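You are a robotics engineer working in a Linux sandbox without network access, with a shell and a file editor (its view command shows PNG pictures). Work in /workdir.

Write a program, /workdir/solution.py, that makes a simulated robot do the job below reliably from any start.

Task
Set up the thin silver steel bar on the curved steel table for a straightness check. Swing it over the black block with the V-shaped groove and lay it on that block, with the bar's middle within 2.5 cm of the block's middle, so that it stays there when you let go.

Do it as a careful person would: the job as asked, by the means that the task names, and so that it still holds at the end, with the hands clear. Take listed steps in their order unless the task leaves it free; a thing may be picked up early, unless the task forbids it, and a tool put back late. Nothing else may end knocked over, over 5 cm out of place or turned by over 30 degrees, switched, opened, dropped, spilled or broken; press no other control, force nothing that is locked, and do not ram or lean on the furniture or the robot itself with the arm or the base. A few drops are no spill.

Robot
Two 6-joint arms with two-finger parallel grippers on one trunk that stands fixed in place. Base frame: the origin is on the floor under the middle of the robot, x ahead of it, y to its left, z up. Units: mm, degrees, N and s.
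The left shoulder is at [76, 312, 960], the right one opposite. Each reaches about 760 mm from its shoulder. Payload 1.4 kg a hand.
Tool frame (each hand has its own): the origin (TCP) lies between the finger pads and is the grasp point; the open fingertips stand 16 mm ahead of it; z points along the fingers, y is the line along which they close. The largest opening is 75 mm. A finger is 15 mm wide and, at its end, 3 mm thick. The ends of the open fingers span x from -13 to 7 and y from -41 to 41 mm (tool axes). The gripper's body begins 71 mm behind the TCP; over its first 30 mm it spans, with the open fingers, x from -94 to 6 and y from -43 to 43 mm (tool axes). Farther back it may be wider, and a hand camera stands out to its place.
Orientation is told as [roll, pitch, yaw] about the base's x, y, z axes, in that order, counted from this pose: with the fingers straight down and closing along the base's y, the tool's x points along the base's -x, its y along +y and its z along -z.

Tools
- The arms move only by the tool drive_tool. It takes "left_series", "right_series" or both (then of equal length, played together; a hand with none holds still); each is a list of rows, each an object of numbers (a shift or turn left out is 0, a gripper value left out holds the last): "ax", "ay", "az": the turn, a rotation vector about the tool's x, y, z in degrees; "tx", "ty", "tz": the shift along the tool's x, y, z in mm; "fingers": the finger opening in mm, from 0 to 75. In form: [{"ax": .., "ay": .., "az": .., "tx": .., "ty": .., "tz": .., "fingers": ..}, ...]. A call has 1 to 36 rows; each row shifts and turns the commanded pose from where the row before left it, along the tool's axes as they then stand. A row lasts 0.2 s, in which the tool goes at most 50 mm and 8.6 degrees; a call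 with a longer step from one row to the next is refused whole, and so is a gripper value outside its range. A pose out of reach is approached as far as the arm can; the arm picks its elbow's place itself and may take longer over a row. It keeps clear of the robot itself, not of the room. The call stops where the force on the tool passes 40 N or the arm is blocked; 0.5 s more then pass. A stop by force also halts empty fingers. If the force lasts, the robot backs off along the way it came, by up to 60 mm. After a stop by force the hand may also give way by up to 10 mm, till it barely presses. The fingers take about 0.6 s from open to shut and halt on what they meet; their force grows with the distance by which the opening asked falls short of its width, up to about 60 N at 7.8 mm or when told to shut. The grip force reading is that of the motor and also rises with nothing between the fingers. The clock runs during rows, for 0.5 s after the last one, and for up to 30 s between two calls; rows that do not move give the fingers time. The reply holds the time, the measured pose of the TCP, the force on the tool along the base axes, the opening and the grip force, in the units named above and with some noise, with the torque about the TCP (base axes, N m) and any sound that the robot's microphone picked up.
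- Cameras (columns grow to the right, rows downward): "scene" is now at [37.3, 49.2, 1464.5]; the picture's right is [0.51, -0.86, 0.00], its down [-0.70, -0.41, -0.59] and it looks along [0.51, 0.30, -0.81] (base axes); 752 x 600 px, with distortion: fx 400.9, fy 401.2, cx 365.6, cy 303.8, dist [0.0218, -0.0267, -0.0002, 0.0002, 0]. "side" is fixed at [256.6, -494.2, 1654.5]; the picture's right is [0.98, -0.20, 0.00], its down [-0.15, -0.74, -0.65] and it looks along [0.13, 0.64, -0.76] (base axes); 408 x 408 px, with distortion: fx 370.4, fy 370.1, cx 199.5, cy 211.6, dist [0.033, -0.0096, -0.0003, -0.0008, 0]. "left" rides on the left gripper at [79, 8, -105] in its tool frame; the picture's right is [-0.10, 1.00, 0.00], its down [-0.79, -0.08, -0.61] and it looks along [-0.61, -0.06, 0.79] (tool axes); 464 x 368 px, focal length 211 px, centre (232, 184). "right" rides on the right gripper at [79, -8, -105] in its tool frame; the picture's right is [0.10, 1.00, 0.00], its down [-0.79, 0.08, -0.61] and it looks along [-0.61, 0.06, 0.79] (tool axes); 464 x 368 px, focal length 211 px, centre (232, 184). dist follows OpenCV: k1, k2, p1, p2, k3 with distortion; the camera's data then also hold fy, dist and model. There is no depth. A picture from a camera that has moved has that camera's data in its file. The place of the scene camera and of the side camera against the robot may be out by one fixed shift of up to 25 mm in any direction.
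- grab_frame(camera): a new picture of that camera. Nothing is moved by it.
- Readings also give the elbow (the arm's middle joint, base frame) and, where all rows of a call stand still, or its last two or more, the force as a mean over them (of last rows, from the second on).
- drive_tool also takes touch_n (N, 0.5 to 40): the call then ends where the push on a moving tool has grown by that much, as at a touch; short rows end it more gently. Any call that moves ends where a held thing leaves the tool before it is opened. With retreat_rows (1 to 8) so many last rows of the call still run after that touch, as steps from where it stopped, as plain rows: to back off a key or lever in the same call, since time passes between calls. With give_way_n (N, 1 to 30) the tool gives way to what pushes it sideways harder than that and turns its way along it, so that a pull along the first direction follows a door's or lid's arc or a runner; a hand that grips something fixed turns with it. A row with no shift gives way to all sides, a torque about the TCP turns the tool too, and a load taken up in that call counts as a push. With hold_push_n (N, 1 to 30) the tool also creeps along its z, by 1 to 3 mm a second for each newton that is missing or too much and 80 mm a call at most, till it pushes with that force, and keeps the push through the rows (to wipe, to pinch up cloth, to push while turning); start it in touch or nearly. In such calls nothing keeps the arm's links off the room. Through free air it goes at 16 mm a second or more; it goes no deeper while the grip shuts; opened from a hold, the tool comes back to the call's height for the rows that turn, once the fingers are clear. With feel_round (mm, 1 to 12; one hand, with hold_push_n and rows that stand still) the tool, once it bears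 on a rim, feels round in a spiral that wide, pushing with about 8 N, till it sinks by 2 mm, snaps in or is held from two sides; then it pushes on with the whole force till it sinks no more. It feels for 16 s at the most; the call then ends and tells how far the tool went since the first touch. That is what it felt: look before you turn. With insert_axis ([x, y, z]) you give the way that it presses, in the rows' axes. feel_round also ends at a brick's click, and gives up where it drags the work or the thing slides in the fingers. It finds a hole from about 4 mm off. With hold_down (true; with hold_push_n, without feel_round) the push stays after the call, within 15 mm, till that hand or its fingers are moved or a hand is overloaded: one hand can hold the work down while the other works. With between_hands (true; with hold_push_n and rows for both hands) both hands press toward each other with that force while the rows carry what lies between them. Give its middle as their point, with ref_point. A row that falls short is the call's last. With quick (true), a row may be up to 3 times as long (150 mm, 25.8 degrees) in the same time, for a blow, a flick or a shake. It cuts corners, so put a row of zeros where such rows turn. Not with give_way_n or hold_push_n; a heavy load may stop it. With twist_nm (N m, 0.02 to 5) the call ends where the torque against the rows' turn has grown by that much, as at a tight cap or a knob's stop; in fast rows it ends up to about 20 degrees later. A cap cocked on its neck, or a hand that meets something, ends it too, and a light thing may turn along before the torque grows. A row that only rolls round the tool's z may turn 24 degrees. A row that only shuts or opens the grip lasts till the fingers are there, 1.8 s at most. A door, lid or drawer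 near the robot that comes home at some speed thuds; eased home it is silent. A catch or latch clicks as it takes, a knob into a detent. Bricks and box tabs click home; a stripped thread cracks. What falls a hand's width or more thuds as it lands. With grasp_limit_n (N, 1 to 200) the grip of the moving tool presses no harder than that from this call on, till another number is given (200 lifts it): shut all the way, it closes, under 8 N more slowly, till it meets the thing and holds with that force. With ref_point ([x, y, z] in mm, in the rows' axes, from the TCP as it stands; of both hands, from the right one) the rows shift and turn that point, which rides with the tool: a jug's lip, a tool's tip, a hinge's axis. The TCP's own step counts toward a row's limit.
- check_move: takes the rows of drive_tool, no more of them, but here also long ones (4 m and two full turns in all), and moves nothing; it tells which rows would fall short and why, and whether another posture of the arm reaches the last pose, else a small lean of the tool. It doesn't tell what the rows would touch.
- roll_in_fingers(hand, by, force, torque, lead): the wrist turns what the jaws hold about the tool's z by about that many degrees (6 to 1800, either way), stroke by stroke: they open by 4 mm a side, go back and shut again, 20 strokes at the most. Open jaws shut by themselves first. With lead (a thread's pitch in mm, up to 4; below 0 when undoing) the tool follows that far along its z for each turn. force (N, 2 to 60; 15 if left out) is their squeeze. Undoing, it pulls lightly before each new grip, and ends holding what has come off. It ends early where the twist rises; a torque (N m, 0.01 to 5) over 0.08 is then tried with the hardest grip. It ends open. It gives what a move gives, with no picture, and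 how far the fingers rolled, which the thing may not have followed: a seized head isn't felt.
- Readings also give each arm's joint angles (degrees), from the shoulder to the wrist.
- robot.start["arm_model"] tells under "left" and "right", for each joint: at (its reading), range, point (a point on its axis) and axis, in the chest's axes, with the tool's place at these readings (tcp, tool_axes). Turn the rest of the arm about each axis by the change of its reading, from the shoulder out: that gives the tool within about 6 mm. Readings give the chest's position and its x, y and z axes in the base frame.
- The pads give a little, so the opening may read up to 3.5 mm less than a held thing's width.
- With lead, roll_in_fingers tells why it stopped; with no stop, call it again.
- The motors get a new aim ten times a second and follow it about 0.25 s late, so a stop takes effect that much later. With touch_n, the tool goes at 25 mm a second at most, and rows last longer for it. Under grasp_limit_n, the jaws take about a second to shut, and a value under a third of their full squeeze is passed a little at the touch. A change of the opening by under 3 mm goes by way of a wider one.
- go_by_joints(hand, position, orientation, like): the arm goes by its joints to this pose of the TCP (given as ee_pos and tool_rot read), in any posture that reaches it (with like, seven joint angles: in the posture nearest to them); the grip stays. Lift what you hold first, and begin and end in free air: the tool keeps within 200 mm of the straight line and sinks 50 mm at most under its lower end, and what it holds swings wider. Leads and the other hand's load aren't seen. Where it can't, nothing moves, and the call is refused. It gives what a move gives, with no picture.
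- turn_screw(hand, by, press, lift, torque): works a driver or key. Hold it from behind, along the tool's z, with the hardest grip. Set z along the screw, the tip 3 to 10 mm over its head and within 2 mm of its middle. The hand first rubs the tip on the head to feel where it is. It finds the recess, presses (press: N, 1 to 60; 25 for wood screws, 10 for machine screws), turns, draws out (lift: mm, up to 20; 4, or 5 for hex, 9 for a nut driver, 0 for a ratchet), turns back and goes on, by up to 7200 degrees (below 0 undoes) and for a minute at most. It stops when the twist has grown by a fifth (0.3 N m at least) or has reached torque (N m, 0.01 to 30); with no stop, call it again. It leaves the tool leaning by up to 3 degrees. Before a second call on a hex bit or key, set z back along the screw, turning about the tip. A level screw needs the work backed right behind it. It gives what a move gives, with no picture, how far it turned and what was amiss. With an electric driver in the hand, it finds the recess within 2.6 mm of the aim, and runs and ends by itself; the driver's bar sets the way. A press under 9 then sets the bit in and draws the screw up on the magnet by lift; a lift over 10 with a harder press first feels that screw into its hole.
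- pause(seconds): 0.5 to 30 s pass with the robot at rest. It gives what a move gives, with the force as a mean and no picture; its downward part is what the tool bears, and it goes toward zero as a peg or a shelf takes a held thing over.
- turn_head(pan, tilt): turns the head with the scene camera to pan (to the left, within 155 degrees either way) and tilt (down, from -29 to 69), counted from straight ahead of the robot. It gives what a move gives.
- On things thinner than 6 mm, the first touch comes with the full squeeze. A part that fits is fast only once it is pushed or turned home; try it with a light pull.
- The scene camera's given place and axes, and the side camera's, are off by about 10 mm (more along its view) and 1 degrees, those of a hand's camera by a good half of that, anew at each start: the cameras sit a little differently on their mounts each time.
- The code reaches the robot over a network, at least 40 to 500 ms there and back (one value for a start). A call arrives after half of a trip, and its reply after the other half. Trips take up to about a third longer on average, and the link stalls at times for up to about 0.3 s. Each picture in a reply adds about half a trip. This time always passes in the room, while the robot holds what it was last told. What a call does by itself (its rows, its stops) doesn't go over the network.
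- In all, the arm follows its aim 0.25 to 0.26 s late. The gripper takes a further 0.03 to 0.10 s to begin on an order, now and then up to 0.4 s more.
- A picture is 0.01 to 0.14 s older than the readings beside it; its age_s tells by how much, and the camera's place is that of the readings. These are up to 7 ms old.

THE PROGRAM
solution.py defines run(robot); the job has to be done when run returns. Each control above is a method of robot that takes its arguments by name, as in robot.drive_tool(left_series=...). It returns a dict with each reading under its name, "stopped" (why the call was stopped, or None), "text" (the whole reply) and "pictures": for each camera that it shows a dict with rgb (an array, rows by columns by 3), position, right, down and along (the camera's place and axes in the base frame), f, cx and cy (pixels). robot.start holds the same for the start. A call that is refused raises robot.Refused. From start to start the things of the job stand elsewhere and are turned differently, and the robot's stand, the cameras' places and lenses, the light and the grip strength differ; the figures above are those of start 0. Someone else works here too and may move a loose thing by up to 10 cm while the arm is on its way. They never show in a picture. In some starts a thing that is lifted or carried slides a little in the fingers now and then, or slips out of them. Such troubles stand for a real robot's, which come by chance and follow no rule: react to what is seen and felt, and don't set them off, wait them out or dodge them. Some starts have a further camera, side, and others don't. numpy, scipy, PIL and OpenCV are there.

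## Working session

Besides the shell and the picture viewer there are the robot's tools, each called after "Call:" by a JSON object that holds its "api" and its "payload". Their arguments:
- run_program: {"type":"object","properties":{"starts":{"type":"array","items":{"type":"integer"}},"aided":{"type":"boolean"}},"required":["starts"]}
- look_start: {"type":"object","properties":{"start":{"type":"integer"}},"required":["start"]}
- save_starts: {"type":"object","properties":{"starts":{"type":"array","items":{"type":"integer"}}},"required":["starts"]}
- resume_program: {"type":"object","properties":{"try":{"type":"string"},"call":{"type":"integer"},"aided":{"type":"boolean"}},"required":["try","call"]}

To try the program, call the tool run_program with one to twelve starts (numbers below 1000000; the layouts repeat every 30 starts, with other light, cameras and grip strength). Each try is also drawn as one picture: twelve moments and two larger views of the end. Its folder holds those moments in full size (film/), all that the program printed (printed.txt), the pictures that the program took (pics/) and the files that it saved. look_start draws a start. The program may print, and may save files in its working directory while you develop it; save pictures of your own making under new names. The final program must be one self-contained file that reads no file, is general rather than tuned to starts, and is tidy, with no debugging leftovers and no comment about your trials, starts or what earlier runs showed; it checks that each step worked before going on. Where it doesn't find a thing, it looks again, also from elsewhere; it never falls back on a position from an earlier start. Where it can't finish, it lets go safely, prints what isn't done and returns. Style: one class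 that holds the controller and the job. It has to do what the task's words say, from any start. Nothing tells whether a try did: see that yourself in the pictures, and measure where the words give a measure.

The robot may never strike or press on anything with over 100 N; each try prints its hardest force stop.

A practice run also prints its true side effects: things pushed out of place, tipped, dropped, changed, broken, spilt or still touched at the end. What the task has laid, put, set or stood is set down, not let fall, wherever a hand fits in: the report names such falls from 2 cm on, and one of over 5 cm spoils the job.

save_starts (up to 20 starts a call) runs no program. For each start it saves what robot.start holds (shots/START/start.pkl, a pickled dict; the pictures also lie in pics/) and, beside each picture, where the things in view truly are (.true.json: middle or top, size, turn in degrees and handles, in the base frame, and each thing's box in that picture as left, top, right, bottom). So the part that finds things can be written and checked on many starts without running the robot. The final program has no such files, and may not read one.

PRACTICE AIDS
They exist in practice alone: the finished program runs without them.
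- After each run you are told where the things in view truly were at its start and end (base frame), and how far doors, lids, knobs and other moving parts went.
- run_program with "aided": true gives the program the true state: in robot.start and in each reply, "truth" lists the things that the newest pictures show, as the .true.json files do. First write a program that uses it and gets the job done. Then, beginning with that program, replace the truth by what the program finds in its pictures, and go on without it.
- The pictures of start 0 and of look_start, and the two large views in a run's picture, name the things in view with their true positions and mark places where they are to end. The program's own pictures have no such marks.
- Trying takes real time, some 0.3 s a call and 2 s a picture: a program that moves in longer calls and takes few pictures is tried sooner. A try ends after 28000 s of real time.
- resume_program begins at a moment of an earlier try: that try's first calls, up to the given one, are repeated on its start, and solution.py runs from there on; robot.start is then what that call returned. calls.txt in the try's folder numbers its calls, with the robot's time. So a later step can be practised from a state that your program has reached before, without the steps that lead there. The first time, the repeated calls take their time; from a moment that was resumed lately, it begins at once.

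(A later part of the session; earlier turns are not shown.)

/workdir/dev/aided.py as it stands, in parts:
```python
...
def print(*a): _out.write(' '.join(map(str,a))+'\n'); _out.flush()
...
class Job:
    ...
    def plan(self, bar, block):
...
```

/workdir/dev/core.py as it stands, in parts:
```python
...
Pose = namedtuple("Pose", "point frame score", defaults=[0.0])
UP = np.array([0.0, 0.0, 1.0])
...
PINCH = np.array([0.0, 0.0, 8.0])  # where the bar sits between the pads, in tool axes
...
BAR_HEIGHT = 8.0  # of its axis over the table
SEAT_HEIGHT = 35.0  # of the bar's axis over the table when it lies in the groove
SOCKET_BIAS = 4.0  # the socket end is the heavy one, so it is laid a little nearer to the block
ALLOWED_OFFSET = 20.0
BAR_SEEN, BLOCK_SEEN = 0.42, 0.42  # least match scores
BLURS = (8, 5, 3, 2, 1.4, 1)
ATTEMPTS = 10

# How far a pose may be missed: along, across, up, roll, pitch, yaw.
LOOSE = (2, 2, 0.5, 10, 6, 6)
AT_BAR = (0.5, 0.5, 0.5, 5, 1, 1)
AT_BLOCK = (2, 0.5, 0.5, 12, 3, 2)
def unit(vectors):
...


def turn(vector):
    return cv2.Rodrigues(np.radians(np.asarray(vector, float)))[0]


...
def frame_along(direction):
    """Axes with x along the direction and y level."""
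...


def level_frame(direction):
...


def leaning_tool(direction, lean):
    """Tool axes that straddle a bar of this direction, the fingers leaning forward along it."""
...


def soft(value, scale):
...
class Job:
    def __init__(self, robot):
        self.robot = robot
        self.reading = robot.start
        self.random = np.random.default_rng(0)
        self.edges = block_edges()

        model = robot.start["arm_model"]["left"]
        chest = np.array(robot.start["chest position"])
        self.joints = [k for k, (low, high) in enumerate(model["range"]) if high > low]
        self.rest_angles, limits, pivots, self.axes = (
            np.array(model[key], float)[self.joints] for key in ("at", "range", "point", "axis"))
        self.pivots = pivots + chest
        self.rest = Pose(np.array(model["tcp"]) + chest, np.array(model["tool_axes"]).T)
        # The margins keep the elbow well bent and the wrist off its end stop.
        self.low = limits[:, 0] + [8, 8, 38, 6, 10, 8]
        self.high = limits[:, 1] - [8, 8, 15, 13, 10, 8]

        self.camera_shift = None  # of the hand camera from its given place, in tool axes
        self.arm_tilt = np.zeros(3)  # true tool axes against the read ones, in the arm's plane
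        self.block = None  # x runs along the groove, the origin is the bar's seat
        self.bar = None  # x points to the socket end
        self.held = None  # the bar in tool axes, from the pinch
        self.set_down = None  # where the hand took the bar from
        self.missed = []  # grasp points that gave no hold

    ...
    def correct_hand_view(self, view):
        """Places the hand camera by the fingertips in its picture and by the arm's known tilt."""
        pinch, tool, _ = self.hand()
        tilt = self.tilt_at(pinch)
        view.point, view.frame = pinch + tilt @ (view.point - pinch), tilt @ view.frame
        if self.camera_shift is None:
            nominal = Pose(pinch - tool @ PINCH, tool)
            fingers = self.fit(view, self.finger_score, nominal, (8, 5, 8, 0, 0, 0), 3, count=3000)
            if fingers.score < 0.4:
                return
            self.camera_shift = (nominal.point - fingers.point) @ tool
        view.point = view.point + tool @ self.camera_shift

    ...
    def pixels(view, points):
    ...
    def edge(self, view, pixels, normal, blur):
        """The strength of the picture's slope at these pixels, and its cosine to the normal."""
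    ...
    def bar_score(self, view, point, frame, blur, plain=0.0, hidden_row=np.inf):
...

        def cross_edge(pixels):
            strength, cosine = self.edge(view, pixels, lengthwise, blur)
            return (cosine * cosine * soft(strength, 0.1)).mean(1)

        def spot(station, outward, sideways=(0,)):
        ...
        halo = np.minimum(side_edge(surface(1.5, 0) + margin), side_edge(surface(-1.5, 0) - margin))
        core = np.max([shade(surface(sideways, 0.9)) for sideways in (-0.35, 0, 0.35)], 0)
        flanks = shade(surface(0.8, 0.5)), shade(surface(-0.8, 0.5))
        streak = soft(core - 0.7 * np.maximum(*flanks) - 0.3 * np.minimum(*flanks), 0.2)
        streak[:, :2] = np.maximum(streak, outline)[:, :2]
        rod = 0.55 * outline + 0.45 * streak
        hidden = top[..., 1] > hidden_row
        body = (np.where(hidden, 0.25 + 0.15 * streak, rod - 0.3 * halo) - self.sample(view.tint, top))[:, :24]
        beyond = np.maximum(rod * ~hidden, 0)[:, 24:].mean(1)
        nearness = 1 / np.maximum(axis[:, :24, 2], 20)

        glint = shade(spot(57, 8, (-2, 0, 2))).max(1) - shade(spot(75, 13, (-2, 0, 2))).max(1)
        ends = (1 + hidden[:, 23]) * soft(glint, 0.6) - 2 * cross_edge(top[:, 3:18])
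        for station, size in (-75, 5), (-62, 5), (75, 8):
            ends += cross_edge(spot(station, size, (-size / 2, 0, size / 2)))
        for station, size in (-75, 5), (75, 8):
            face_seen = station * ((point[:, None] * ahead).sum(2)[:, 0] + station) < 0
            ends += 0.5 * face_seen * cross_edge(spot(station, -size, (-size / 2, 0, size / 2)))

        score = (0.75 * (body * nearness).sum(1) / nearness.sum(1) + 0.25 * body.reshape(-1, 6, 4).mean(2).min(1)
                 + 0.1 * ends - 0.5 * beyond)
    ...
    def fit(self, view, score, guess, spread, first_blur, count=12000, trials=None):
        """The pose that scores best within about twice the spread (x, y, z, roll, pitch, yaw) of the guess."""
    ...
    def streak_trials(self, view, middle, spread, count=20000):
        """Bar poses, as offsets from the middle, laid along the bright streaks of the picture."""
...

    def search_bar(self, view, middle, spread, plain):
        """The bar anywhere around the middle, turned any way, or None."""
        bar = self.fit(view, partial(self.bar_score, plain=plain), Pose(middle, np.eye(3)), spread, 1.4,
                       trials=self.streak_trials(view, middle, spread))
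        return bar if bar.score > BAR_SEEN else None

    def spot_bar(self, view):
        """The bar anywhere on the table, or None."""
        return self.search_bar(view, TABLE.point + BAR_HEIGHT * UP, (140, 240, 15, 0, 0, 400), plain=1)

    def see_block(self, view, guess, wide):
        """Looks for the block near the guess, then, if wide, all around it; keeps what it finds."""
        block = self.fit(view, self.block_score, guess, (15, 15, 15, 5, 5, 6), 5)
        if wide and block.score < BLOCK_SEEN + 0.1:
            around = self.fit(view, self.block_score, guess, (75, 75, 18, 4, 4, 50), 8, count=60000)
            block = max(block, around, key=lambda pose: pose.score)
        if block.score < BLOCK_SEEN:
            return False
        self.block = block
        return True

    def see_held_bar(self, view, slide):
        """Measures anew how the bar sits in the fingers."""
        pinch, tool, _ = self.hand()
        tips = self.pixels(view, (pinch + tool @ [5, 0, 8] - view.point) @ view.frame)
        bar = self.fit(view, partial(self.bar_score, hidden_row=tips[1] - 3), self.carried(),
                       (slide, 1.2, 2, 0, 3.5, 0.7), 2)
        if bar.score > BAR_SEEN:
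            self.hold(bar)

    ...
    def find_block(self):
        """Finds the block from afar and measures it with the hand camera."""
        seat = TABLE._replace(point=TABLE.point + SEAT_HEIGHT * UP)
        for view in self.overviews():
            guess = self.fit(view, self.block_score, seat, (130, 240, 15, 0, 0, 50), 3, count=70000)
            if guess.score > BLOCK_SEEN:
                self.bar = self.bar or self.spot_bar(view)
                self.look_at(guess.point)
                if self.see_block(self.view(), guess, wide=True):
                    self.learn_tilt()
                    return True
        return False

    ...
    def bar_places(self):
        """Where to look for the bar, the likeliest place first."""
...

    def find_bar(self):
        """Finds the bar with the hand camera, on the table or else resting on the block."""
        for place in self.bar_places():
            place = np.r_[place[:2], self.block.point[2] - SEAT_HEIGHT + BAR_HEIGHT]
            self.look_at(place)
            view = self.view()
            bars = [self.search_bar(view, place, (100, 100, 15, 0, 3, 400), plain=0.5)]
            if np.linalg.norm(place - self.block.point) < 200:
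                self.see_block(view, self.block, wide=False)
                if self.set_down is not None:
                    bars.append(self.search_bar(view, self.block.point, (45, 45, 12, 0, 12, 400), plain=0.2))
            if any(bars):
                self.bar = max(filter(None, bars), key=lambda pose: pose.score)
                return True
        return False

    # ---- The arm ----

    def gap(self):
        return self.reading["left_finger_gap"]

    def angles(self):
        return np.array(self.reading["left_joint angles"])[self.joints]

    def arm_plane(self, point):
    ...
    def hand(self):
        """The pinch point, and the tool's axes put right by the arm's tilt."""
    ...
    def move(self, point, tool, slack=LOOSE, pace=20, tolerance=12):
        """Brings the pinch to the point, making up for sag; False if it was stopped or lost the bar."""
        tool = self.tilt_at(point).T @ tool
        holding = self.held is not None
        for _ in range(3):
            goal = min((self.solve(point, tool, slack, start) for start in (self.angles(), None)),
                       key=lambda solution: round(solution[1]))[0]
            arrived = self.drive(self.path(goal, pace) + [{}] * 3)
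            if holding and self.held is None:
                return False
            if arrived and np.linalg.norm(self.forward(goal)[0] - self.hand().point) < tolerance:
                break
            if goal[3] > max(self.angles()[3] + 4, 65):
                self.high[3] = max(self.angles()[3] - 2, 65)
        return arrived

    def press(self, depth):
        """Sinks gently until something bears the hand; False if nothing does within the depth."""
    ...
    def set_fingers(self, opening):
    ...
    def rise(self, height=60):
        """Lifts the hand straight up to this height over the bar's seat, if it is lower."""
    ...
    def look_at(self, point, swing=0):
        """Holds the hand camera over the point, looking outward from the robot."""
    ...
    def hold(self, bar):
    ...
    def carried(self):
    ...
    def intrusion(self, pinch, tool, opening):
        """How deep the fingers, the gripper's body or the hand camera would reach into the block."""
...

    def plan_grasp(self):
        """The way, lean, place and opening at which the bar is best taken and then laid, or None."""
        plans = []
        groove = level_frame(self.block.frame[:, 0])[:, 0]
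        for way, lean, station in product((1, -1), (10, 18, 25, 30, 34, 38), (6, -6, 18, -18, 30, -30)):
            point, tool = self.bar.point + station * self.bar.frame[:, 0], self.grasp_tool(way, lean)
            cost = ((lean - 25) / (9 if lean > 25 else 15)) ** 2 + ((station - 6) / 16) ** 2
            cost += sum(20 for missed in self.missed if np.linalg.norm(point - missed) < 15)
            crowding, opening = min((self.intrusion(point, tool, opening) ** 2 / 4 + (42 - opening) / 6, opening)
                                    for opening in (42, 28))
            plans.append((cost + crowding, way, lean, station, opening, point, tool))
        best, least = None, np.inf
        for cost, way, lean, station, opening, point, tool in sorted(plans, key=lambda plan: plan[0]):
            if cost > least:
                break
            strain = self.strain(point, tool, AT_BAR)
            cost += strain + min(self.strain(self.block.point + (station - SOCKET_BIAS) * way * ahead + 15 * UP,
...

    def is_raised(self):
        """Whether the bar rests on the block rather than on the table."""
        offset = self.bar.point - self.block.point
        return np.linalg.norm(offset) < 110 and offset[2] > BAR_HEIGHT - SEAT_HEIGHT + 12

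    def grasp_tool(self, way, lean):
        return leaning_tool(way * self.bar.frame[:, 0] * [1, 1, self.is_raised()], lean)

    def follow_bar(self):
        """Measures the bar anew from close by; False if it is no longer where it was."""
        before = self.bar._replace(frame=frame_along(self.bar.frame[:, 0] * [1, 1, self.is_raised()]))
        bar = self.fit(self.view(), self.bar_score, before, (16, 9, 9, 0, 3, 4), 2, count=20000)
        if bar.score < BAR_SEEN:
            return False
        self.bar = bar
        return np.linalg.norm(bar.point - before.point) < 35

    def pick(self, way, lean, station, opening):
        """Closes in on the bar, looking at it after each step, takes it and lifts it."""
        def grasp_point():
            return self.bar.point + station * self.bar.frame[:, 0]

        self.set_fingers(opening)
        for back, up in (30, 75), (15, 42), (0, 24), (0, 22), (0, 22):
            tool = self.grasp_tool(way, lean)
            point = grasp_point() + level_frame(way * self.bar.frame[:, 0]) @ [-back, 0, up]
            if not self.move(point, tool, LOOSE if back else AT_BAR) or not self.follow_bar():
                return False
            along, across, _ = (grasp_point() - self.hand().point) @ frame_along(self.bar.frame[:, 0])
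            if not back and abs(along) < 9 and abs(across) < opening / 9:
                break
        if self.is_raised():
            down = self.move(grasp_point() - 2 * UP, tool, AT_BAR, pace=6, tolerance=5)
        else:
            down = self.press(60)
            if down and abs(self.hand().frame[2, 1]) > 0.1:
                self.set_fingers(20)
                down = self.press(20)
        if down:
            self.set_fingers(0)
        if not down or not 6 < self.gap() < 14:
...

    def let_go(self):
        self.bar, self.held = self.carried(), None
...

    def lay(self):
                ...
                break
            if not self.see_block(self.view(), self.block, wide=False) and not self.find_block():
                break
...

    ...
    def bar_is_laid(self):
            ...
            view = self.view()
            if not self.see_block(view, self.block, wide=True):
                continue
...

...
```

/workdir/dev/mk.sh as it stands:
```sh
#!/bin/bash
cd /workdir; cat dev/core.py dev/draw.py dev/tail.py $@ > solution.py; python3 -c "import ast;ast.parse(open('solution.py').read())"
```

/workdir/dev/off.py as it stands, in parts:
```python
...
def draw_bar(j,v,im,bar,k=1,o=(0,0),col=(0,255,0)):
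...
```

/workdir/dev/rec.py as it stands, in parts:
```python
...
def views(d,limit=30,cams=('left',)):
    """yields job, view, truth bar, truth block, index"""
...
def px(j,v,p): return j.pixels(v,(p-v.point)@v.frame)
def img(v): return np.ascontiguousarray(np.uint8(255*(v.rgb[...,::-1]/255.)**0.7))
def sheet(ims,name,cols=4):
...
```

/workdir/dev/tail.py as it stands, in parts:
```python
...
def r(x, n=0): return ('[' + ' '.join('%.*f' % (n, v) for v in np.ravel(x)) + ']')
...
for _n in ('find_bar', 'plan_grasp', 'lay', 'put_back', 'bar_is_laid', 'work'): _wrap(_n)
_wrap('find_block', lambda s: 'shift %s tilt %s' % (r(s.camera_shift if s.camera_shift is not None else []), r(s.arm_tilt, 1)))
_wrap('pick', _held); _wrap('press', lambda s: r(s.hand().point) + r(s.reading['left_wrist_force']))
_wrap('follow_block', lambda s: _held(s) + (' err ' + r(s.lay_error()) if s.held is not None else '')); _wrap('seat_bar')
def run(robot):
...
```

```bash
cd /workdir && grep -vE "> |VIEW" runs/007_start43/trace.txt | cut -c1-140 | head -120
```

```text
      fit block (130, 240, 15, 0, 0, 50) 0.64 [507 184 981] yaw 48 pitch 0 moved [-13 -16 1] 9.2s
      fit bar (140, 240, 15, 0, 0, 400) 0.78 [570 359 956] yaw -29 pitch 0 moved [50 159 3] 4.3s
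    move [439 201 1096] err [-1 5 2] [-1 -8 0] q [14 14 62 74 90 -0] calls 1 True
      fit finger (8, 5, 8, 0, 0, 0) 0.63 [427 208 1102] yaw 165 pitch -30 moved [8 -1 -1] 0.3s
      fit block (15, 15, 15, 5, 5, 6) 0.53 [517 168 993] yaw 47 pitch 1 moved [-5 -18 12] 2.0s
  < find_block True shift [-8 1 1] tilt [0.8 2.9 0.0]
    move [500 351 1077] err [1 -5 -0] [0 -4 -1] q [-6 27 49 75 89 0] calls 1 True
      fit bar (100, 100, 15, 0, 3, 400) 0.79 [579 360 963] yaw -31 pitch 4 moved [9 1 1] 1.3s
      fit block (15, 15, 15, 5, 5, 6) 0.32 [514 178 977] yaw 46 pitch -1 moved [7 4 -12] 1.7s
  < find_bar True 
  < plan_grasp (1, 25, 6, 42) 
    move [558 372 1038] err [-2 -0 -0] [4 -6 1] q [-10 38 41 72 76 -38] calls 1 True
      fit bar (16, 9, 9, 0, 3, 4) 0.86 [580 356 957] yaw -29 pitch 6 moved [3 -2 -6] 0.7s
    move [572 361 1000] err [-1 4 0] [2 -3 0] q [-9 43 41 70 75 -36] calls 1 True
      fit bar (16, 9, 9, 0, 3, 4) 0.51 [575 353 929] yaw -28 pitch -8 moved [-3 -5 -28] 1.7s
    move [580 350 953] err [1 0 11] [0 -1 0] q [-8 46 43 66 75 -33] calls 1 True
      fit bar (16, 9, 9, 0, 3, 4) 0.62 [580 347 926] yaw -26 pitch 0 moved [7 -3 -4] 1.6s
    < press True [581 350 963][5 2 10]
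      !! left hand out of reach, approached as far as the arm can: row 1 (row 1: the arm can't take that pose from this posture; short by 0.
  < pick False 
    move [587 357 1049] err [1 -3 12] [10 -10 -1] q [-5 38 40 65 85 -35] calls 2 True
    move [511 340 1077] err [-0 -1 -8] [1 -8 -1] q [-5 22 60 65 89 -0] calls 1 True
      fit bar (100, 100, 15, 0, 3, 400) 0.77 [560 395 941] yaw -22 pitch -1 moved [-20 49 -21] 1.0s
      fit block (15, 15, 15, 5, 5, 6) 0.28 [514 179 981] yaw 45 pitch -1 moved [7 4 -8] 1.8s
  < find_bar True 
  < plan_grasp (1, 25, 6, 42) 
    move [538 404 1016] err [-4 -0 7] [3 -4 1] q [-14 31 55 65 77 -32] calls 1 True
      fit bar (16, 9, 9, 0, 3, 4) 0.73 [550 381 941] yaw -24 pitch 1 moved [-5 -17 -0] 1.1s
    move [541 384 983] err [1 4 3] [0 -1 0] q [-13 36 55 65 74 -34] calls 1 True
      fit bar (16, 9, 9, 0, 3, 4) 0.79 [548 375 943] yaw -25 pitch 3 moved [1 -6 2] 1.5s
    move [554 373 967] err [-1 -1 1] [-0 0 -1] q [-11 38 55 63 74 -33] calls 1 True
      fit bar (16, 9, 9, 0, 3, 4) 0.76 [552 373 944] yaw -24 pitch 0 moved [5 -0 2] 1.3s
    < press True [555 372 963][5 1 6]
      fit bar (10, 1.2, 2, 0, 3.5, 0.7) 0.65 [546 380 960] yaw -25 pitch -3 moved [-8 0 -2] 1.0s
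      !! STOP drive_tool stopped in row 9 (left hand): the held thing left the tool; the commanded pose is now the measured one
    move [557 374 1049] err [4 -2 -17] [8 -5 -0] q [-8 36 47 66 83 -34] calls 1 False
  < pick False 
    move [561 372 1049] err [-0 0 -6] [3 -1 0] q [-7 34 48 65 85 -34] calls 1 True
    move [481 367 1077] err [1 -2 2] [1 -8 -1] q [-9 16 65 66 89 -0] calls 1 True
      fit bar (100, 100, 15, 0, 3, 400) 0.80 [535 397 968] yaw -24 pitch 2 moved [-14 19 6] 1.6s
  < find_bar True 
  < plan_grasp (1, 25, 6, 42) 
    move [514 407 1043] err [-4 0 6] [5 -7 2] q [-15 24 61 64 77 -36] calls 1 True
      fit bar (16, 9, 9, 0, 3, 4) 0.88 [529 399 968] yaw -24 pitch 1 moved [-6 -1 -0] 0.7s
    move [521 402 1010] err [-0 1 -1] [2 -2 0] q [-15 30 60 65 75 -37] calls 1 True
      fit bar (16, 9, 9, 0, 3, 4) 0.91 [536 394 957] yaw -23 pitch 4 moved [8 -1 -11] 0.7s
    move [542 392 982] err [-1 4 -0] [0 -0 -0] q [-14 36 56 64 75 -34] calls 1 True
      fit bar (16, 9, 9, 0, 3, 4) 0.82 [549 386 952] yaw -23 pitch 2 moved [15 -3 -5] 0.7s
    move [554 383 974] err [0 -2 1] [-0 -0 -0] q [-12 39 52 65 75 -32] calls 1 True
      fit bar (16, 9, 9, 0, 3, 4) 0.78 [555 383 951] yaw -23 pitch 1 moved [6 -0 -1] 1.2s
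    < press True [556 381 964][5 2 6]
      fit bar (10, 1.2, 2, 0, 3.5, 0.7) 0.66 [548 389 961] yaw -23 pitch -2 moved [-9 -0 -2] 0.6s
    move [559 385 1049] err [-0 -1 3] [10 -7 -0] q [-9 34 47 66 84 -33] calls 2 True
  < pick True held [12 -0 -3] pitch 28 gap 10.1
      move [497 154 1052] err [1 3 -3] [-9 -12 -1] q [21 21 66 65 110 67] calls 1 True
          fit bar (8, 1.2, 2, 0, 3.5, 0.7) 0.62 [495 150 1048] yaw 48 pitch 7 moved [4 -2 2] 0.9s
          fit block (15, 15, 15, 5, 5, 6) 0.43 [509 172 991] yaw 47 pitch 1 moved [-2 3 2] 0.9s
      < follow_block True held [8 -0 -2] pitch 22 gap 10.1 err [-20 -3 56]
      move [512 175 1021] err [-3 2 6] [-8 -11 1] q [16 24 66 64 106 64] calls 1 True
          fit bar (8, 1.2, 2, 0, 3.5, 0.7) 0.57 [502 166 1024] yaw 46 pitch -2 moved [-5 -2 -1] 0.5s
          fit block (15, 15, 15, 5, 5, 6) 0.46 [509 175 990] yaw 47 pitch 2 moved [2 2 -2] 0.9s
      < follow_block True held [12 -0 -3] pitch 27 gap 10.1 err [-6 1 35]
      move [515 181 1015] err [1 1 2] [-7 -7 0] q [18 27 64 65 112 64] calls 1 True
          fit bar (8, 1.2, 2, 0, 3.5, 0.7) 0.64 [510 172 1013] yaw 46 pitch 2 moved [1 -1 -0] 0.5s
          fit block (15, 15, 15, 5, 5, 6) 0.48 [507 172 989] yaw 48 pitch 2 moved [-4 -1 -0] 0.9s
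      < follow_block True held [12 -0 -2] pitch 28 gap 10.1 err [6 -0 24]
      move [512 177 1015] err [1 -0 -2] [-6 -7 -0] q [19 27 65 65 112 65] calls 1 True
          fit bar (8, 1.2, 2, 0, 3.5, 0.7) 0.65 [507 167 1009] yaw 47 pitch 2 moved [0 -2 -0] 0.5s
          fit block (15, 15, 15, 5, 5, 6) 0.47 [507 171 990] yaw 47 pitch 3 moved [-0 -0 1] 0.9s
      < follow_block True held [12 -0 -2] pitch 27 gap 10.1 err [2 -1 19]
      < press True [514 176 1000][4 -1 5]
          fit bar (8, 1.2, 2, 0, 3.5, 0.7) 0.65 [508 166 996] yaw 47 pitch 2 moved [0 -2 -0] 0.8s
          fit block (15, 15, 15, 5, 5, 6) 0.43 [507 172 989] yaw 47 pitch 2 moved [0 0 -1] 1.7s
      < follow_block True held [11 -0 -2] pitch 28 gap 10.1 err [1 -3 7]
    < seat_bar True 
    move [516 175 1049] err [-0 -1 -3] [-2 -3 0] q [19 24 63 65 112 65] calls 2 True
  < lay True 
    move [440 191 1079] err [0 -0 2] [-2 -8 1] q [16 9 73 65 89 1] calls 1 True
      fit block (15, 15, 15, 5, 5, 6) 0.50 [510 173 993] yaw 48 pitch 0 moved [3 -1 4] 1.0s
      fit block (75, 75, 18, 4, 4, 50) 0.50 [511 173 993] yaw 48 pitch 0 moved [3 -2 4] 3.0s
      fit bar (25, 1.5, 2, 0, 1.5, 1) 0.66 [501 161 995] yaw 47 pitch 3 moved [-15 -1 2] 0.4s
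      fit bar (25, 1.5, 2, 0, 1.5, 1) 0.52 [499 157 996] yaw -132 pitch 0 moved [20 1 3] 0.4s
  < bar_is_laid True 
< work None 
move [240 466 1084] err [3 3 -1] [10 -11 -0] q [-44 -26 104 64 88 -1] calls 1 True
```

View /workdir/runs/007_start43/sheet0.png

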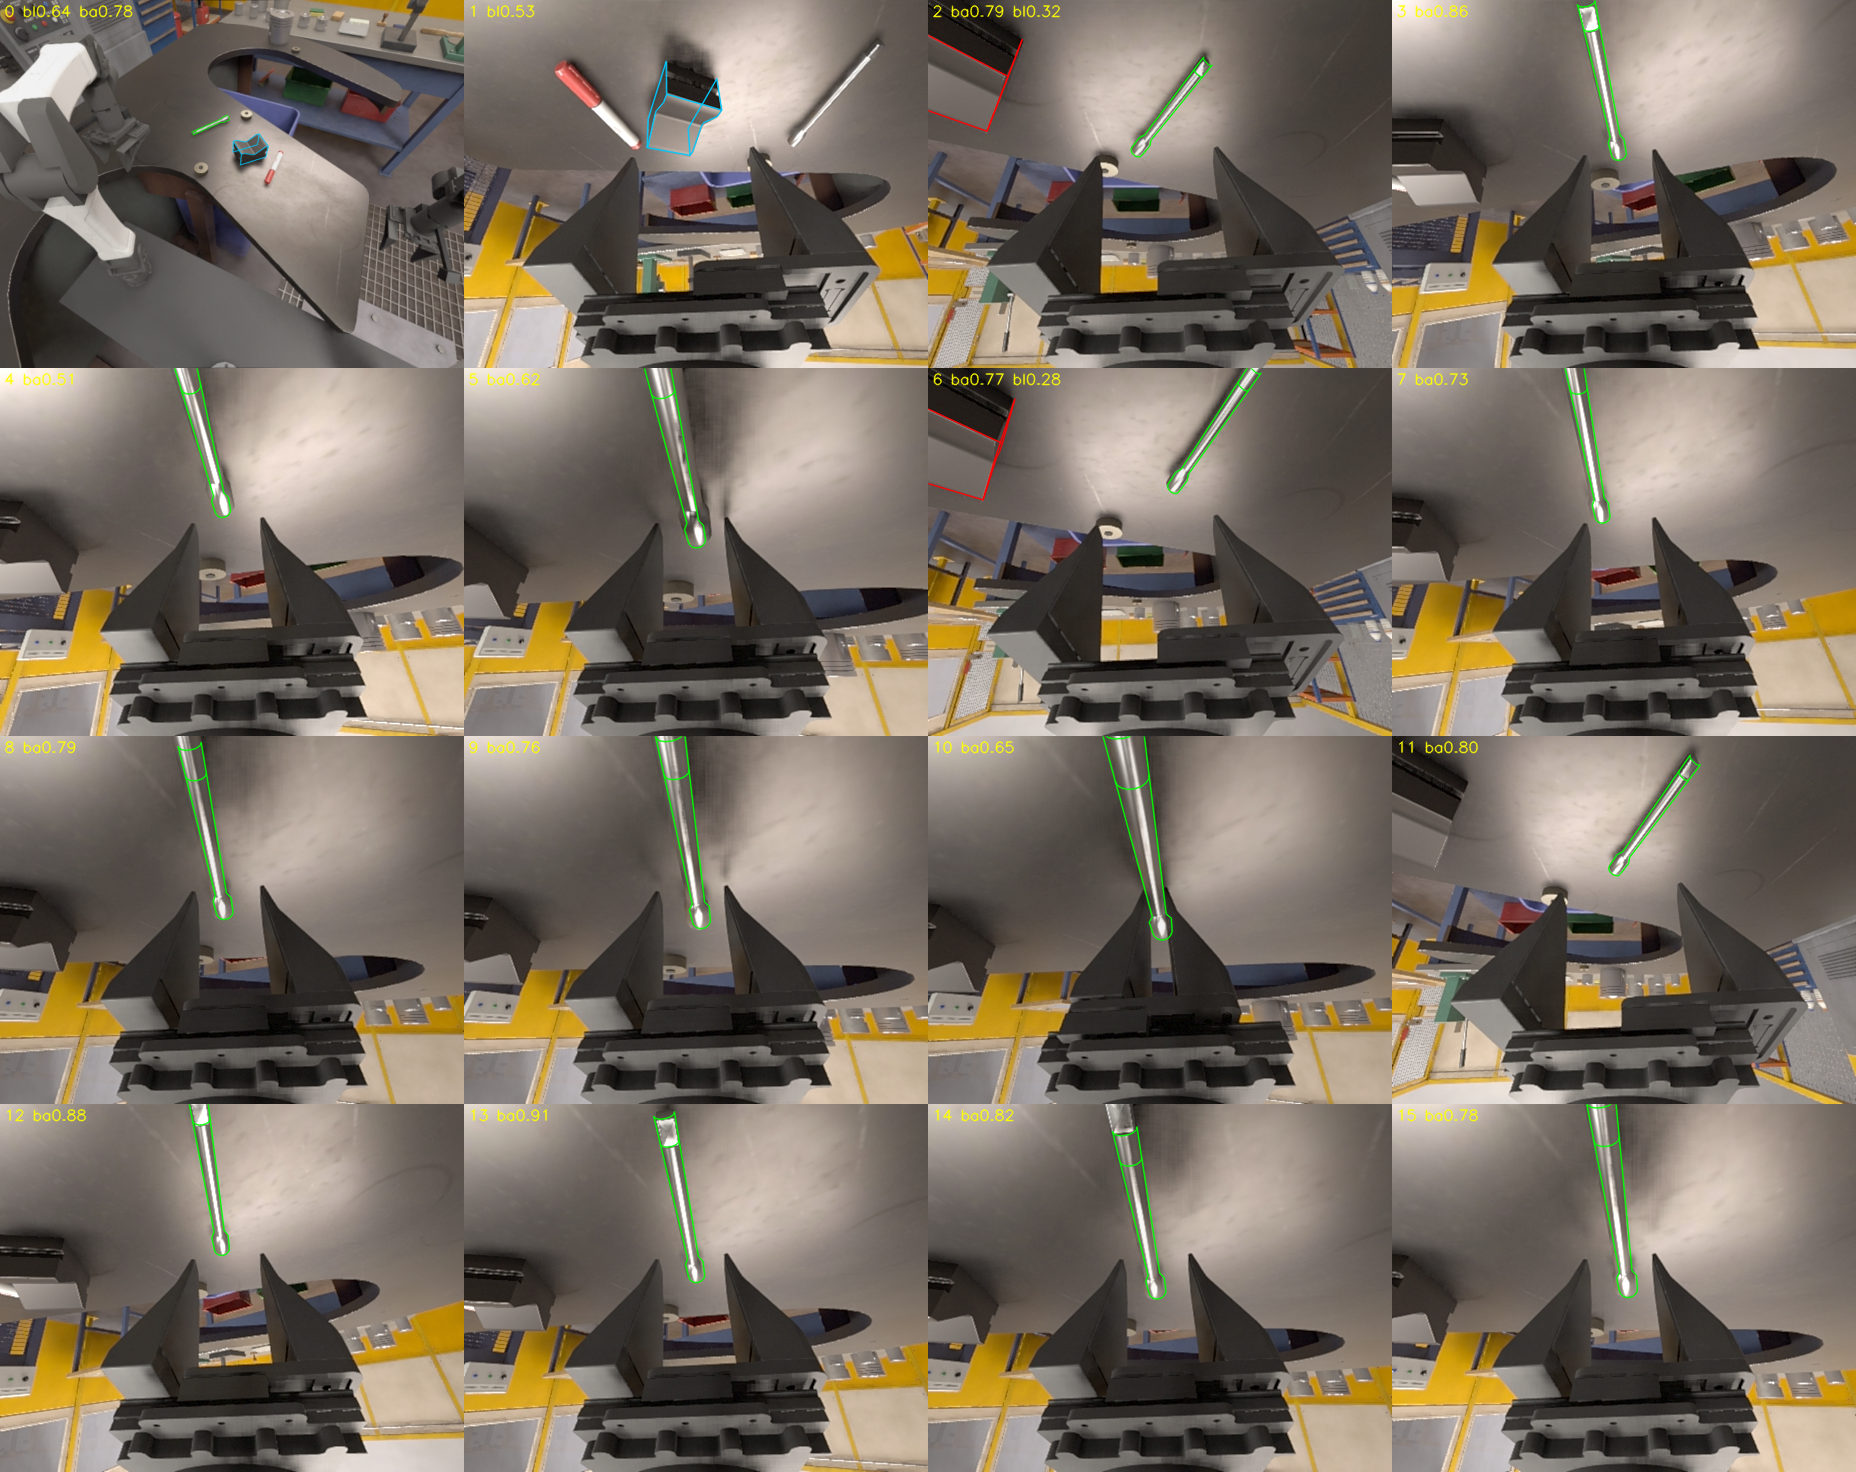

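```bash
cd /workdir && grep -E "VIEW" runs/007_start43/trace.txt | cut -c1-140 | head -24; grep "out of reach" runs/007_*/trace.txt | cut -c1-260
```

```text
    VIEW 0 scene call 1 t None | T bar [569 351 954] -30 0 block [504 176 969] 47
    VIEW 1 left call 3 t None | T bar [569 351 954] -30 0 block [504 176 969] 47
    VIEW 2 left call 5 t None | T bar [569 351 954] -30 0 block [504 176 969] 47
    VIEW 3 left call 8 t None | T bar [569 351 954] -30 0 block [504 176 969] 47
    VIEW 4 left call 10 t None | T bar [513 383 954] -25 0 block [504 176 969] 47
    VIEW 5 left call 12 t None | T bar [513 383 954] -25 0 block [504 176 969] 47
    VIEW 6 left call 20 t None | T bar [515 386 954] -25 0 block [504 176 969] 47
    VIEW 7 left call 23 t None | T bar [515 386 954] -25 0 block [504 176 969] 47
    VIEW 8 left call 25 t None | T bar [515 386 954] -25 0 block [504 176 969] 47
    VIEW 9 left call 27 t None | T bar [515 386 954] -25 0 block [504 176 969] 47
    VIEW 10 left call 31 t None | T bar [524 385 955] -25 12 block [504 176 969] 47
    VIEW 11 left call 36 t None | T bar [529 388 954] -24 0 block [504 176 969] 47
    VIEW 12 left call 39 t None | T bar [529 388 954] -24 0 block [504 176 969] 47
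    VIEW 13 left call 41 t None | T bar [529 388 954] -24 0 block [504 176 969] 47
    VIEW 14 left call 43 t None | T bar [529 388 954] -24 0 block [504 176 969] 47
    VIEW 15 left call 45 t None | T bar [529 388 954] -24 0 block [504 176 969] 47
    VIEW 16 left call 49 t None | T bar [531 392 955] -23 16 block [504 176 969] 47
        VIEW 17 left call 53 t None | T bar [481 143 1034] 47 29 block [504 176 969] 47
        VIEW 18 left call 55 t None | T bar [489 160 1016] 47 27 block [504 176 969] 47
        VIEW 19 left call 57 t None | T bar [497 167 1005] 48 24 block [504 176 969] 47
        VIEW 20 left call 59 t None | T bar [495 163 1000] 48 23 block [504 176 969] 47
        VIEW 21 left call 62 t None | T bar [495 162 988] 48 24 block [504 176 969] 47
    VIEW 22 left call 68 t None | T bar [493 166 982] 45 58 block [504 176 969] 47
runs/007_start37/trace.txt:      !! left hand out of reach, approached as far as the arm can: row 14 (row 14: joint 4 at its end (1 is at the shoulder); short by 1.0 mm and 4.0 degrees)
runs/007_start37/trace.txt:      !! left hand out of reach, approached as far as the arm can: row 1 (row 1: joint 4 at its end (1 is at the shoulder); short by 1.0 mm and 7.0 degrees)
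runs/007_start37/trace.txt:      !! left hand out of reach, approached as far as the arm can: row 22 (row 22: joint 4 at its end (1 is at the shoulder); short by 2.0 mm and 8.0 degrees)
runs/007_start37/trace.txt:      !! left hand out of reach, approached as far as the arm can: row 1 (row 1: joint 4 at its end (1 is at the shoulder); short by 2.0 mm and 6.0 degrees)
runs/007_start37/trace.txt:      !! left hand out of reach, approached as far as the arm can: row 18 (row 18: joint 4 at its end (1 is at the shoulder); short by 1.0 mm and 5.0 degrees)
runs/007_start37/trace.txt:      !! left hand out of reach, approached as far as the arm can: row 1 (row 1: joint 4 at its end (1 is at the shoulder); short by 1.0 mm and 5.0 degrees)
runs/007_start37/trace.txt:      !! left hand out of reach, approached as far as the arm can: row 14 (row 14: joint 4 at its end (1 is at the shoulder); short by 2.0 mm and 8.0 degrees)
runs/007_start43/trace.txt:      !! left hand out of reach, approached as far as the arm can: row 1 (row 1: the arm can't take that pose from this posture; short by 0.0 mm and 3.0 degrees)
```

```bash
cd /workdir && python3 - <<'E'
s=open('dev/core.py').read()
def rep(a,b,cnt=1):
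    global s
    assert s.count(a)>=1,a
    s=s.replace(a,b)
def between(a,b,new):
    global s
    i=s.index(a);k=s.index(b,i);s=s[:i]+new+s[k:]
rep("BAR_SEEN, BLOCK_SEEN = 0.42, 0.42  # least match scores\n",
"BAR_SEEN, BLOCK_SEEN = 0.42, 0.42  # least match scores\nBLOCK_KEPT = 0.3  # enough for a block that is just where it was last seen\nGRASP_STATION = -6.0  # from the bar's middle; it keeps the near end in the hand camera's picture\nAPPROACH = (35, 75), (25, 42), (12, 24)  # where the hand stops to look: back and up from the grasp\n")
rep('''def turn(vector):''','''def toward(direction, way):
    """The direction or its opposite, whichever points that way."""
    return direction if direction @ way > 0 else -direction


def turn(vector):''')
rep('''        def cross_edge(pixels):
            strength, cosine = self.edge(view, pixels, lengthwise, blur)
            return (cosine * cosine * soft(strength, 0.1)).mean(1)
''','''        def cross_edge(pixels, unseen=0.35):
            strength, cosine = self.edge(view, pixels, lengthwise, blur)
            return np.where(pixels[..., 1] < 3, unseen, cosine * cosine * soft(strength, 0.1)).mean(1)
''')
rep('''        beyond = np.maximum(rod''','''        body = np.where(top[:, :24, 1] < 3, 0.9 * body[:, 6:18].mean(1, keepdims=True), body)
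        beyond = np.maximum(rod''')
rep("2 * cross_edge(top[:, 3:18])","2 * cross_edge(top[:, 3:18], unseen=0)")
between("    def search_bar(","    def spot_bar(",'''    def fit_bar(self, view, guess, spread, plain=0.0):
        """The bar near the guess, with its socket at either end, or None."""
        bar = max((self.fit(view, partial(self.bar_score, plain=plain), guess._replace(frame=guess.frame @ swap),
                            spread, 2) for swap in (np.eye(3), turn(180 * UP))), key=lambda pose: pose.score)
        return bar if bar.score > BAR_SEEN else None

    def search_bar(self, view, middle, spread, plain):
        """The bar anywhere around the middle, turned any way, or None."""
        bar = self.fit(view, partial(self.bar_score, plain=plain), Pose(middle, np.eye(3)), spread, 1.4,
                       trials=self.streak_trials(view, middle, spread))
        return bar if bar.score > BAR_SEEN else None

''')
between("    def see_block(","    def see_held_bar(",'''    def fit_block(self, view, guess):
        return self.fit(view, self.block_score, guess, (15, 15, 15, 5, 5, 6), 5)

    def see_block(self, view, guess):
        """Looks for the block near the guess and, if in doubt, all around it; keeps what it finds."""
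        block = self.fit_block(view, guess)
        if block.score < BLOCK_SEEN + 0.1:
            around = self.fit(view, self.block_score, guess, (75, 75, 18, 4, 4, 50), 8, count=60000)
            block = max(block, around, key=lambda pose: pose.score)
        if block.score < (BLOCK_KEPT if distance(block, guess) < 20 else BLOCK_SEEN):
            return False
        self.block = block
        return True

''')
rep('''def turn(vector):''','''def distance(pose, other):
    return np.linalg.norm(pose.point - other.point)


def turn(vector):''')
rep("self.see_block(self.view(), guess, wide=True)","self.see_block(self.view(), guess)")
between("    def find_bar(","    # ---- The arm",'''    def find_bar(self):
        """Finds the bar with the hand camera, on the table or else resting on the block."""
        for place in self.bar_places():
            place = np.r_[place[:2], self.table_level()]
            self.look_at(place)
            view = self.view()
            bars = [self.search_bar(view, place, (100, 100, 10, 0, 3, 400), plain=0.5)]
            if np.linalg.norm(place - self.block.point) < 200:
                block = self.fit_block(view, self.block)
                if block.score > BLOCK_SEEN:
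                    self.block = block
                if self.set_down is not None:
                    bars.append(self.search_bar(view, self.block.point, (45, 45, 12, 0, 12, 400), plain=0.2))
            if any(bars):
                self.bar = max(filter(None, bars), key=lambda pose: pose.score)
                return True
        return False

    def table_level(self):
        """The height of the bar's axis when it lies on the table."""
        return self.block.point[2] - SEAT_HEIGHT + BAR_HEIGHT

''')
rep('''            if goal[3] > max(self.angles()[3] + 4, 65):
                self.high[3] = max(self.angles()[3] - 2, 65)
''','''            if 69 < self.angles()[3] < goal[3] - 4:  # the wrist has met its end stop early
                self.high[3] = self.angles()[3] - 2
''')
between("    def plan_grasp(","    def let_go(",'''    def is_raised(self):
        """Whether the bar rests on the block rather than on the table."""
        return distance(self.bar, self.block) < 110 and self.bar.point[2] > self.table_level() + 12

    def bar_axis(self):
        """The bar's direction, taken as level unless it rests on the block."""
        return unit(self.bar.frame[:, 0] * [1, 1, self.is_raised()])

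    def grasp_pose(self, way, lean, station, up):
        """The hand's pose over a station of the bar, which is counted that way from its middle."""
        ahead = toward(self.bar_axis(), way)
        return self.bar.point + station * ahead + up * UP, leaning_tool(ahead, lean)

    def plan_grasp(self):
        """The way, lean, station and opening at which the bar is best taken and then laid, or None."""
        plans = []
        axis, groove = self.bar_axis(), level_frame(self.block.frame[:, 0])[:, 0]
        back, up = APPROACH[-1]
        for way, lean, shift in product((axis, -axis), (10, 18, 25, 30, 34, 38), (0, -12, 12, -24, 24, 36)):
            station = GRASP_STATION + shift
            grasp = self.grasp_pose(way, lean, station, 0)
            hover = self.grasp_pose(way, lean, min(station, GRASP_STATION) - back, up)
            cost = ((lean - 25) / (9 if lean > 25 else 15)) ** 2 + (shift / (10 if shift > 0 else 14)) ** 2
            cost += sum(20 for missed in self.missed if np.linalg.norm(grasp[0] - missed) < 15)
            crowding, opening = min((max(self.intrusion(*pose, opening) for pose in (grasp, hover)) ** 2 / 4
                                     + (42 - opening) / 6, opening) for opening in (42, 28))
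            plans.append((cost + crowding, way, lean, station, opening))
        best, least = None, np.inf
        for cost, way, lean, station, opening in sorted(plans, key=lambda plan: plan[0]):
            if cost > least:
                break
            strain = self.strain(*self.grasp_pose(way, lean, station, 0), AT_BAR)
            cost += strain + min(self.strain(self.block.point + station * ahead + 15 * UP,
                                             leaning_tool(ahead, lean), AT_BLOCK) for ahead in (groove, -groove))
            if strain < 100 and cost < least:
                best, least = (way, lean, station, opening), cost
        return best

    def follow_bar(self):
        """Measures the bar anew from close by; False unless it is seen whole, about where it was."""
        view, before = self.view(), self.bar._replace(frame=frame_along(self.bar_axis()))
        bar = self.fit_bar(view, before, (14, 9, 8, 0, 3, 4))
        if bar is None:
            return False
        self.bar = bar
        ends = self.pixels(view, (bar.point + np.outer([-75, 75], bar.frame[:, 0]) - view.point) @ view.frame)
        return ends[:, 1].min() > 8 and distance(bar, before) < 25 and bar.point[2] > self.table_level() - 25

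    def pick(self, way, lean, station, opening):
        """Closes in on the bar, looking at it after each step, takes it and lifts it."""
        self.set_fingers(opening)
        for back, up in APPROACH:
            pose = self.grasp_pose(way, lean, min(station, GRASP_STATION) - back, up)
            if not self.move(*pose, LOOSE if up > 30 else AT_BAR) or not self.follow_bar():
                return False
        if not self.move(*self.grasp_pose(way, lean, station, 22), AT_BAR, tolerance=opening / 6):
            return False
        point, tool = self.grasp_pose(way, lean, station, -2)
        down = self.move(point, tool, AT_BAR, pace=6, tolerance=5) if self.is_raised() else self.press(60)
        if down and abs(self.hand().frame[2, 1]) > 0.1 and not self.is_raised():
            self.set_fingers(20)  # a tilted hand touched with one finger only, and now gets lower
            down = self.press(20)
        if down:
            self.set_fingers(0)
        if not down or not 6 < self.gap() < 14:
            self.missed.append(point)
            self.set_fingers(opening)
            return False
        self.set_down = self.hand()
        axis = self.bar_axis() + (0 if self.is_raised() else 0.03) * UP  # the socket props up its end
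        self.hold(Pose(self.set_down.point + axis * ((self.bar.point - self.set_down.point) @ axis), frame_along(axis)))
        self.see_held_bar(self.view(), slide=10)
        self.rise()
        return self.held is not None

    def lay_pose(self, way, back, up):
        """The hand's pose that has the held bar along the groove, back and up from its seat."""
        groove, ahead = toward(self.block.frame[:, 0], way), self.held.frame[:, 0]
        socket_way = -np.sign(ahead[0])
        tool = leaning_tool(groove, np.degrees(np.arcsin(socket_way * ahead[2])))
        return self.block.point - (back + socket_way * SOCKET_BIAS) * groove + up * UP - tool @ self.held.point, tool

    def lay_error(self, way):
        """The held bar's place against its seat: that way along the groove, across and up."""
        point, tool = self.lay_pose(way, 0, 0)
        return (self.carried().point - point - tool @ self.held.point) @ frame_along(toward(self.block.frame[:, 0], way))

    def follow_block(self):
        """Measures the block and the held bar anew; False if the block is no longer where it was."""
        view = self.view()
        self.see_held_bar(view, slide=8)
        block = self.fit_block(view, self.block)
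        if block.score < BLOCK_KEPT or distance(block, self.block) > 25:
            return False
        self.block = block
        return True

    def seat_bar(self):
        """Swings the bar over the block and lowers it into the groove; True once it rests there."""
        groove = self.block.frame[:, 0]
        way = min((groove, -groove), key=lambda way: self.strain(*self.lay_pose(way, 0, 15), AT_BLOCK)
                  + 0.3 * way @ self.hand().frame[:, 0])
        for back, up in (25, 60), (PRESS_DRIFT, 28), (PRESS_DRIFT, 22), (PRESS_DRIFT, 22):
            if not self.move(*self.lay_pose(way, back, up), AT_BLOCK) or not self.follow_block():
                return False
            along, across, _ = self.lay_error(way)
            if up < 30 and abs(along + back) < 5 and abs(across) < 4:
                break
        if not self.press(50) or not self.follow_block():
            return False
        return (np.abs(self.lay_error(way)) < [11, 10, 15]).all()

''')
rep("ALLOWED_OFFSET = 20.0\n","PRESS_DRIFT = 4.0  # a leaning hand creeps forward as it bears down\nALLOWED_OFFSET = 20.0\n")
rep("if not self.see_block(self.view(), self.block, wide=False) and not self.find_block():","if not self.see_block(self.view(), self.block) and not self.find_block():")
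between("            if not self.see_block(view, self.block, wide=True):","        return False\n\n    def work",'''            if self.see_block(view, self.block):
                bar = self.fit_bar(view, self.block, (25, 1.5, 2, 0, 1.5, 1))
                if bar is not None and distance(bar, self.block) < ALLOWED_OFFSET:
                    return True
''')
open('dev/core.py','w').write(s)
t=open('dev/tail.py').read()
t=t.replace("r(s.lay_error())","r(s.lay_error(-s.hand().frame[:, 0]))")
open('dev/tail.py','w').write(t)
E
cat > dev/t4.py <<'E'
from rec import *
# replay the tracking fits that went wrong, starting from a true-ish pose
ims=[]
for d,ns in (('007_start37',(3,4,5,6,12)),('007_start43',(3,4,5,7,14,15,16))):
    for j,v,bar,block,n in views('/workdir/runs/'+d,20):
        if n not in ns: continue
        g=bar._replace(point=bar.point+[4,0,2])
        if d.endswith('43') and n in(4,5): g=Pose(np.array([580,356,957.]),turn([0,0,-29]))
        if j.gap()<15:
            pinch,tool,_=j.hand();ax=bar.frame[:,0]+.03*UP;j.hold(Pose(pinch+ax*((g.point-pinch)@ax),frame_along(ax)));a=j.carried();j.see_held_bar(v,10);p=j.carried();g=a
        else: p=j.fit_bar(v,g,(14,9,8,0,3,4))
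        if p is None: print(d,n,None);continue
        print(d,n,'%.2f'%p.score,(p.point-g.point)@g.frame,'vs truth',(p.point-bar.point)@bar.frame,'near end row',px(j,v,p.point-75*p.frame[:,0])[1].round())
        im=img(v);draw_bar(j,v,im,p);ims.append(im)
sheet(ims,'/workdir/dev/v.png')
E
cd dev; python3 t4.py
```

```text
007_start37 3 0.93 [ 4.  3. -8.] vs truth [ 8.  5. -6.] near end row 7.0
007_start37 4 0.90 [-2. -1. -0.] vs truth [1. 1. 2.] near end row -14.0
007_start37 5 0.87 [ 4. -2. -1.] vs truth [ 7. -0.  1.] near end row -72.0
007_start37 6 0.84 [ 20.  -2. -10.] vs truth [24. -0. -8.] near end row -67.0
007_start37 12 0.00 [ 3. -0. -1.] vs truth [ 6. -0.  1.] near end row -199.0
007_start43 3 0.84 [5. 9. 4.] vs truth [ 8. 11.  6.] near end row 1.0
007_start43 4 0.71 [-13.  -1. -13.] vs truth [ 59.   4. -10.] near end row 149.0
007_start43 5 0.69 [-23.  -5.  -9.] vs truth [49.  1. -6.] near end row -112.0
007_start43 7 0.81 [14. 10. -0.] vs truth [18. 12.  2.] near end row -38.0
007_start43 14 0.82 [1. 5. 0.] vs truth [5. 7. 2.] near end row -17.0
007_start43 15 0.80 [4. 4. 6.] vs truth [7. 6. 8.] near end row -69.0
007_start43 16 0.00 [-5. -0. -1.] vs truth [-2.  4.  6.] near end row -136.0
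```

```bash
cd /workdir && cat > dev/ed.py <<'E'
class Ed:
    def __init__(s,p='/workdir/dev/core.py'): s.p=p; s.s=open(p).read()
    def rep(s,a,b):
        assert s.s.count(a)>=1,a
        s.s=s.s.replace(a,b)
    def between(s,a,b,new):
        i=s.s.index(a);k=s.s.index(b,i);s.s=s.s[:i]+new+s.s[k:]
    def save(s): open(s.p,'w').write(s.s)
E
cd dev; python3 - <<'E'
from ed import Ed
e=Ed()
e.rep("GRASP_STATION = -6.0  # from the bar's middle; it keeps the near end in the hand camera's picture\n","")
e.rep("APPROACH = (35, 75), (25, 42), (12, 24)","APPROACH = (42, 75), (25, 42), (12, 24)")
e.rep("self.camera_shift = None  #","self.camera_shift = np.zeros(3)  #")
e.between("        if self.camera_shift is None:","        view.point = view.point + tool @",'''        if not self.camera_shift.any():
            nominal = Pose(pinch - tool @ PINCH, tool)
            fingers = self.fit(view, self.finger_score, nominal, (8, 5, 8, 0, 0, 0), 3, count=3000)
            if fingers.score > FINGERS_SEEN:
                self.camera_shift = (nominal.point - fingers.point) @ tool
''')
e.rep("BAR_SEEN, BLOCK_SEEN = 0.42, 0.42  #","BAR_SEEN, BLOCK_SEEN, FINGERS_SEEN = 0.42, 0.42, 0.4  #")
e.rep('''    def plan_grasp(self):''','''    def best_station(self):
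        """The grasp nearest to the bar's middle that keeps its near end in the hand camera's picture."""
        return min(self.camera_shift[0] - 3, 0)

    def plan_grasp(self):''')
e.rep("GRASP_STATION","self.best_station()")
e.save()
t=Ed('/workdir/dev/tail.py');t.rep("r(s.camera_shift if s.camera_shift is not None else [])","r(s.camera_shift)");t.save()
E
./mk.sh; cd ..; grep -h -A2 "> press 50" -B1 runs/00[67]_*/trace.txt >/dev/null; for d in runs/00[67]_*; do grep -E "follow_block True|press True" $d/trace.txt | grep -oE "err \[.*|press" | tail -3 | tr '\n' ' '; echo; done; grep -h "find_block True" runs/00[67]_*/trace.txt | sort | uniq | head -30
```

```text
err [3 -1 26] press err [6 -2 8] 
err [0 -1 24] press err [5 -2 5] 
err [5 1 21] press err [4 -2 6] 
err [-2 -3 35] press err [2 -0 7] 
err [-2 -3 23] press err [-1 -2 7] 
err [-1 -1 12] press err [4 -1 6] 
err [5 0 21] press err [8 -2 5] 
err [-3 2 22] press err [-2 -3 -1] 
err [1 4 25] press err [3 4 5] 
err [4 1 36] press err [3 1 12] 
err [-2 2 32] press err [-2 1 7] 
err [-5 -1 34] press err [7 -0 4] 
err [1 2 32] press err [-3 -0 8] 
err [2 -1 19] press err [1 -3 7] 
    < find_block True shift [-11 -3 4] tilt [-0.8 0.6 0.0]
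    < find_block True shift [0 3 2] tilt [-0.0 1.1 -0.1]
    < find_block True shift [0 3 2] tilt [-0.1 2.2 -0.1]
    < find_block True shift [0 3 2] tilt [0.3 3.4 -0.1]
    < find_block True shift [0 3 2] tilt [0.8 4.2 -0.1]
    < find_block True shift [0 3 2] tilt [1.0 1.1 -0.0]
    < find_block True shift [0 3 2] tilt [1.4 1.6 -0.1]
    < find_block True shift [0 3 2] tilt [1.7 1.7 -0.1]
    < find_block True shift [0 3 2] tilt [2.3 2.7 0.0]
    < find_block True shift [0 3 2] tilt [2.8 2.9 -0.1]
    < find_block True shift [0 3 2] tilt [3.0 0.9 -0.0]
    < find_block True shift [0 3 2] tilt [3.9 2.6 -0.0]
    < find_block True shift [0 3 2] tilt [4.1 1.6 -0.1]
    < find_block True shift [0 3 2] tilt [4.5 1.6 -0.1]
    < find_block True shift [0 3 2] tilt [4.8 1.1 -0.0]
    < find_block True shift [0 3 2] tilt [5.0 1.4 -0.0]
  < find_block True shift [-1 -5 8] tilt [-1.9 0.6 0.0]
  < find_block True shift [-1 1 -0] tilt [-0.7 1.4 0.0]
  < find_block True shift [-11 -3 4] tilt [-1.2 0.3 0.0]
  < find_block True shift [-14 -2 8] tilt [-2.1 -2.5 0.0]
  < find_block True shift [-3 -4 2] tilt [1.6 0.4 0.0]
  < find_block True shift [-4 1 3] tilt [-0.7 -4.4 0.0]
  < find_block True shift [-5 -3 9] tilt [-3.1 2.2 0.0]
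  < find_block True shift [-5 2 9] tilt [-0.8 0.9 0.0]
  < find_block True shift [-5 3 -5] tilt [0.8 -2.1 0.0]
  < find_block True shift [-8 1 1] tilt [0.8 2.9 0.0]
  < find_block True shift [0 3 2] tilt [2.4 3.0 0.0]
  < find_block True shift [1 -4 1] tilt [3.7 1.9 0.0]
  < find_block True shift [4 1 -4] tilt [5.3 2.1 0.0]
  < find_block True shift [6 -0 6] tilt [-3.1 0.1 0.0]
```

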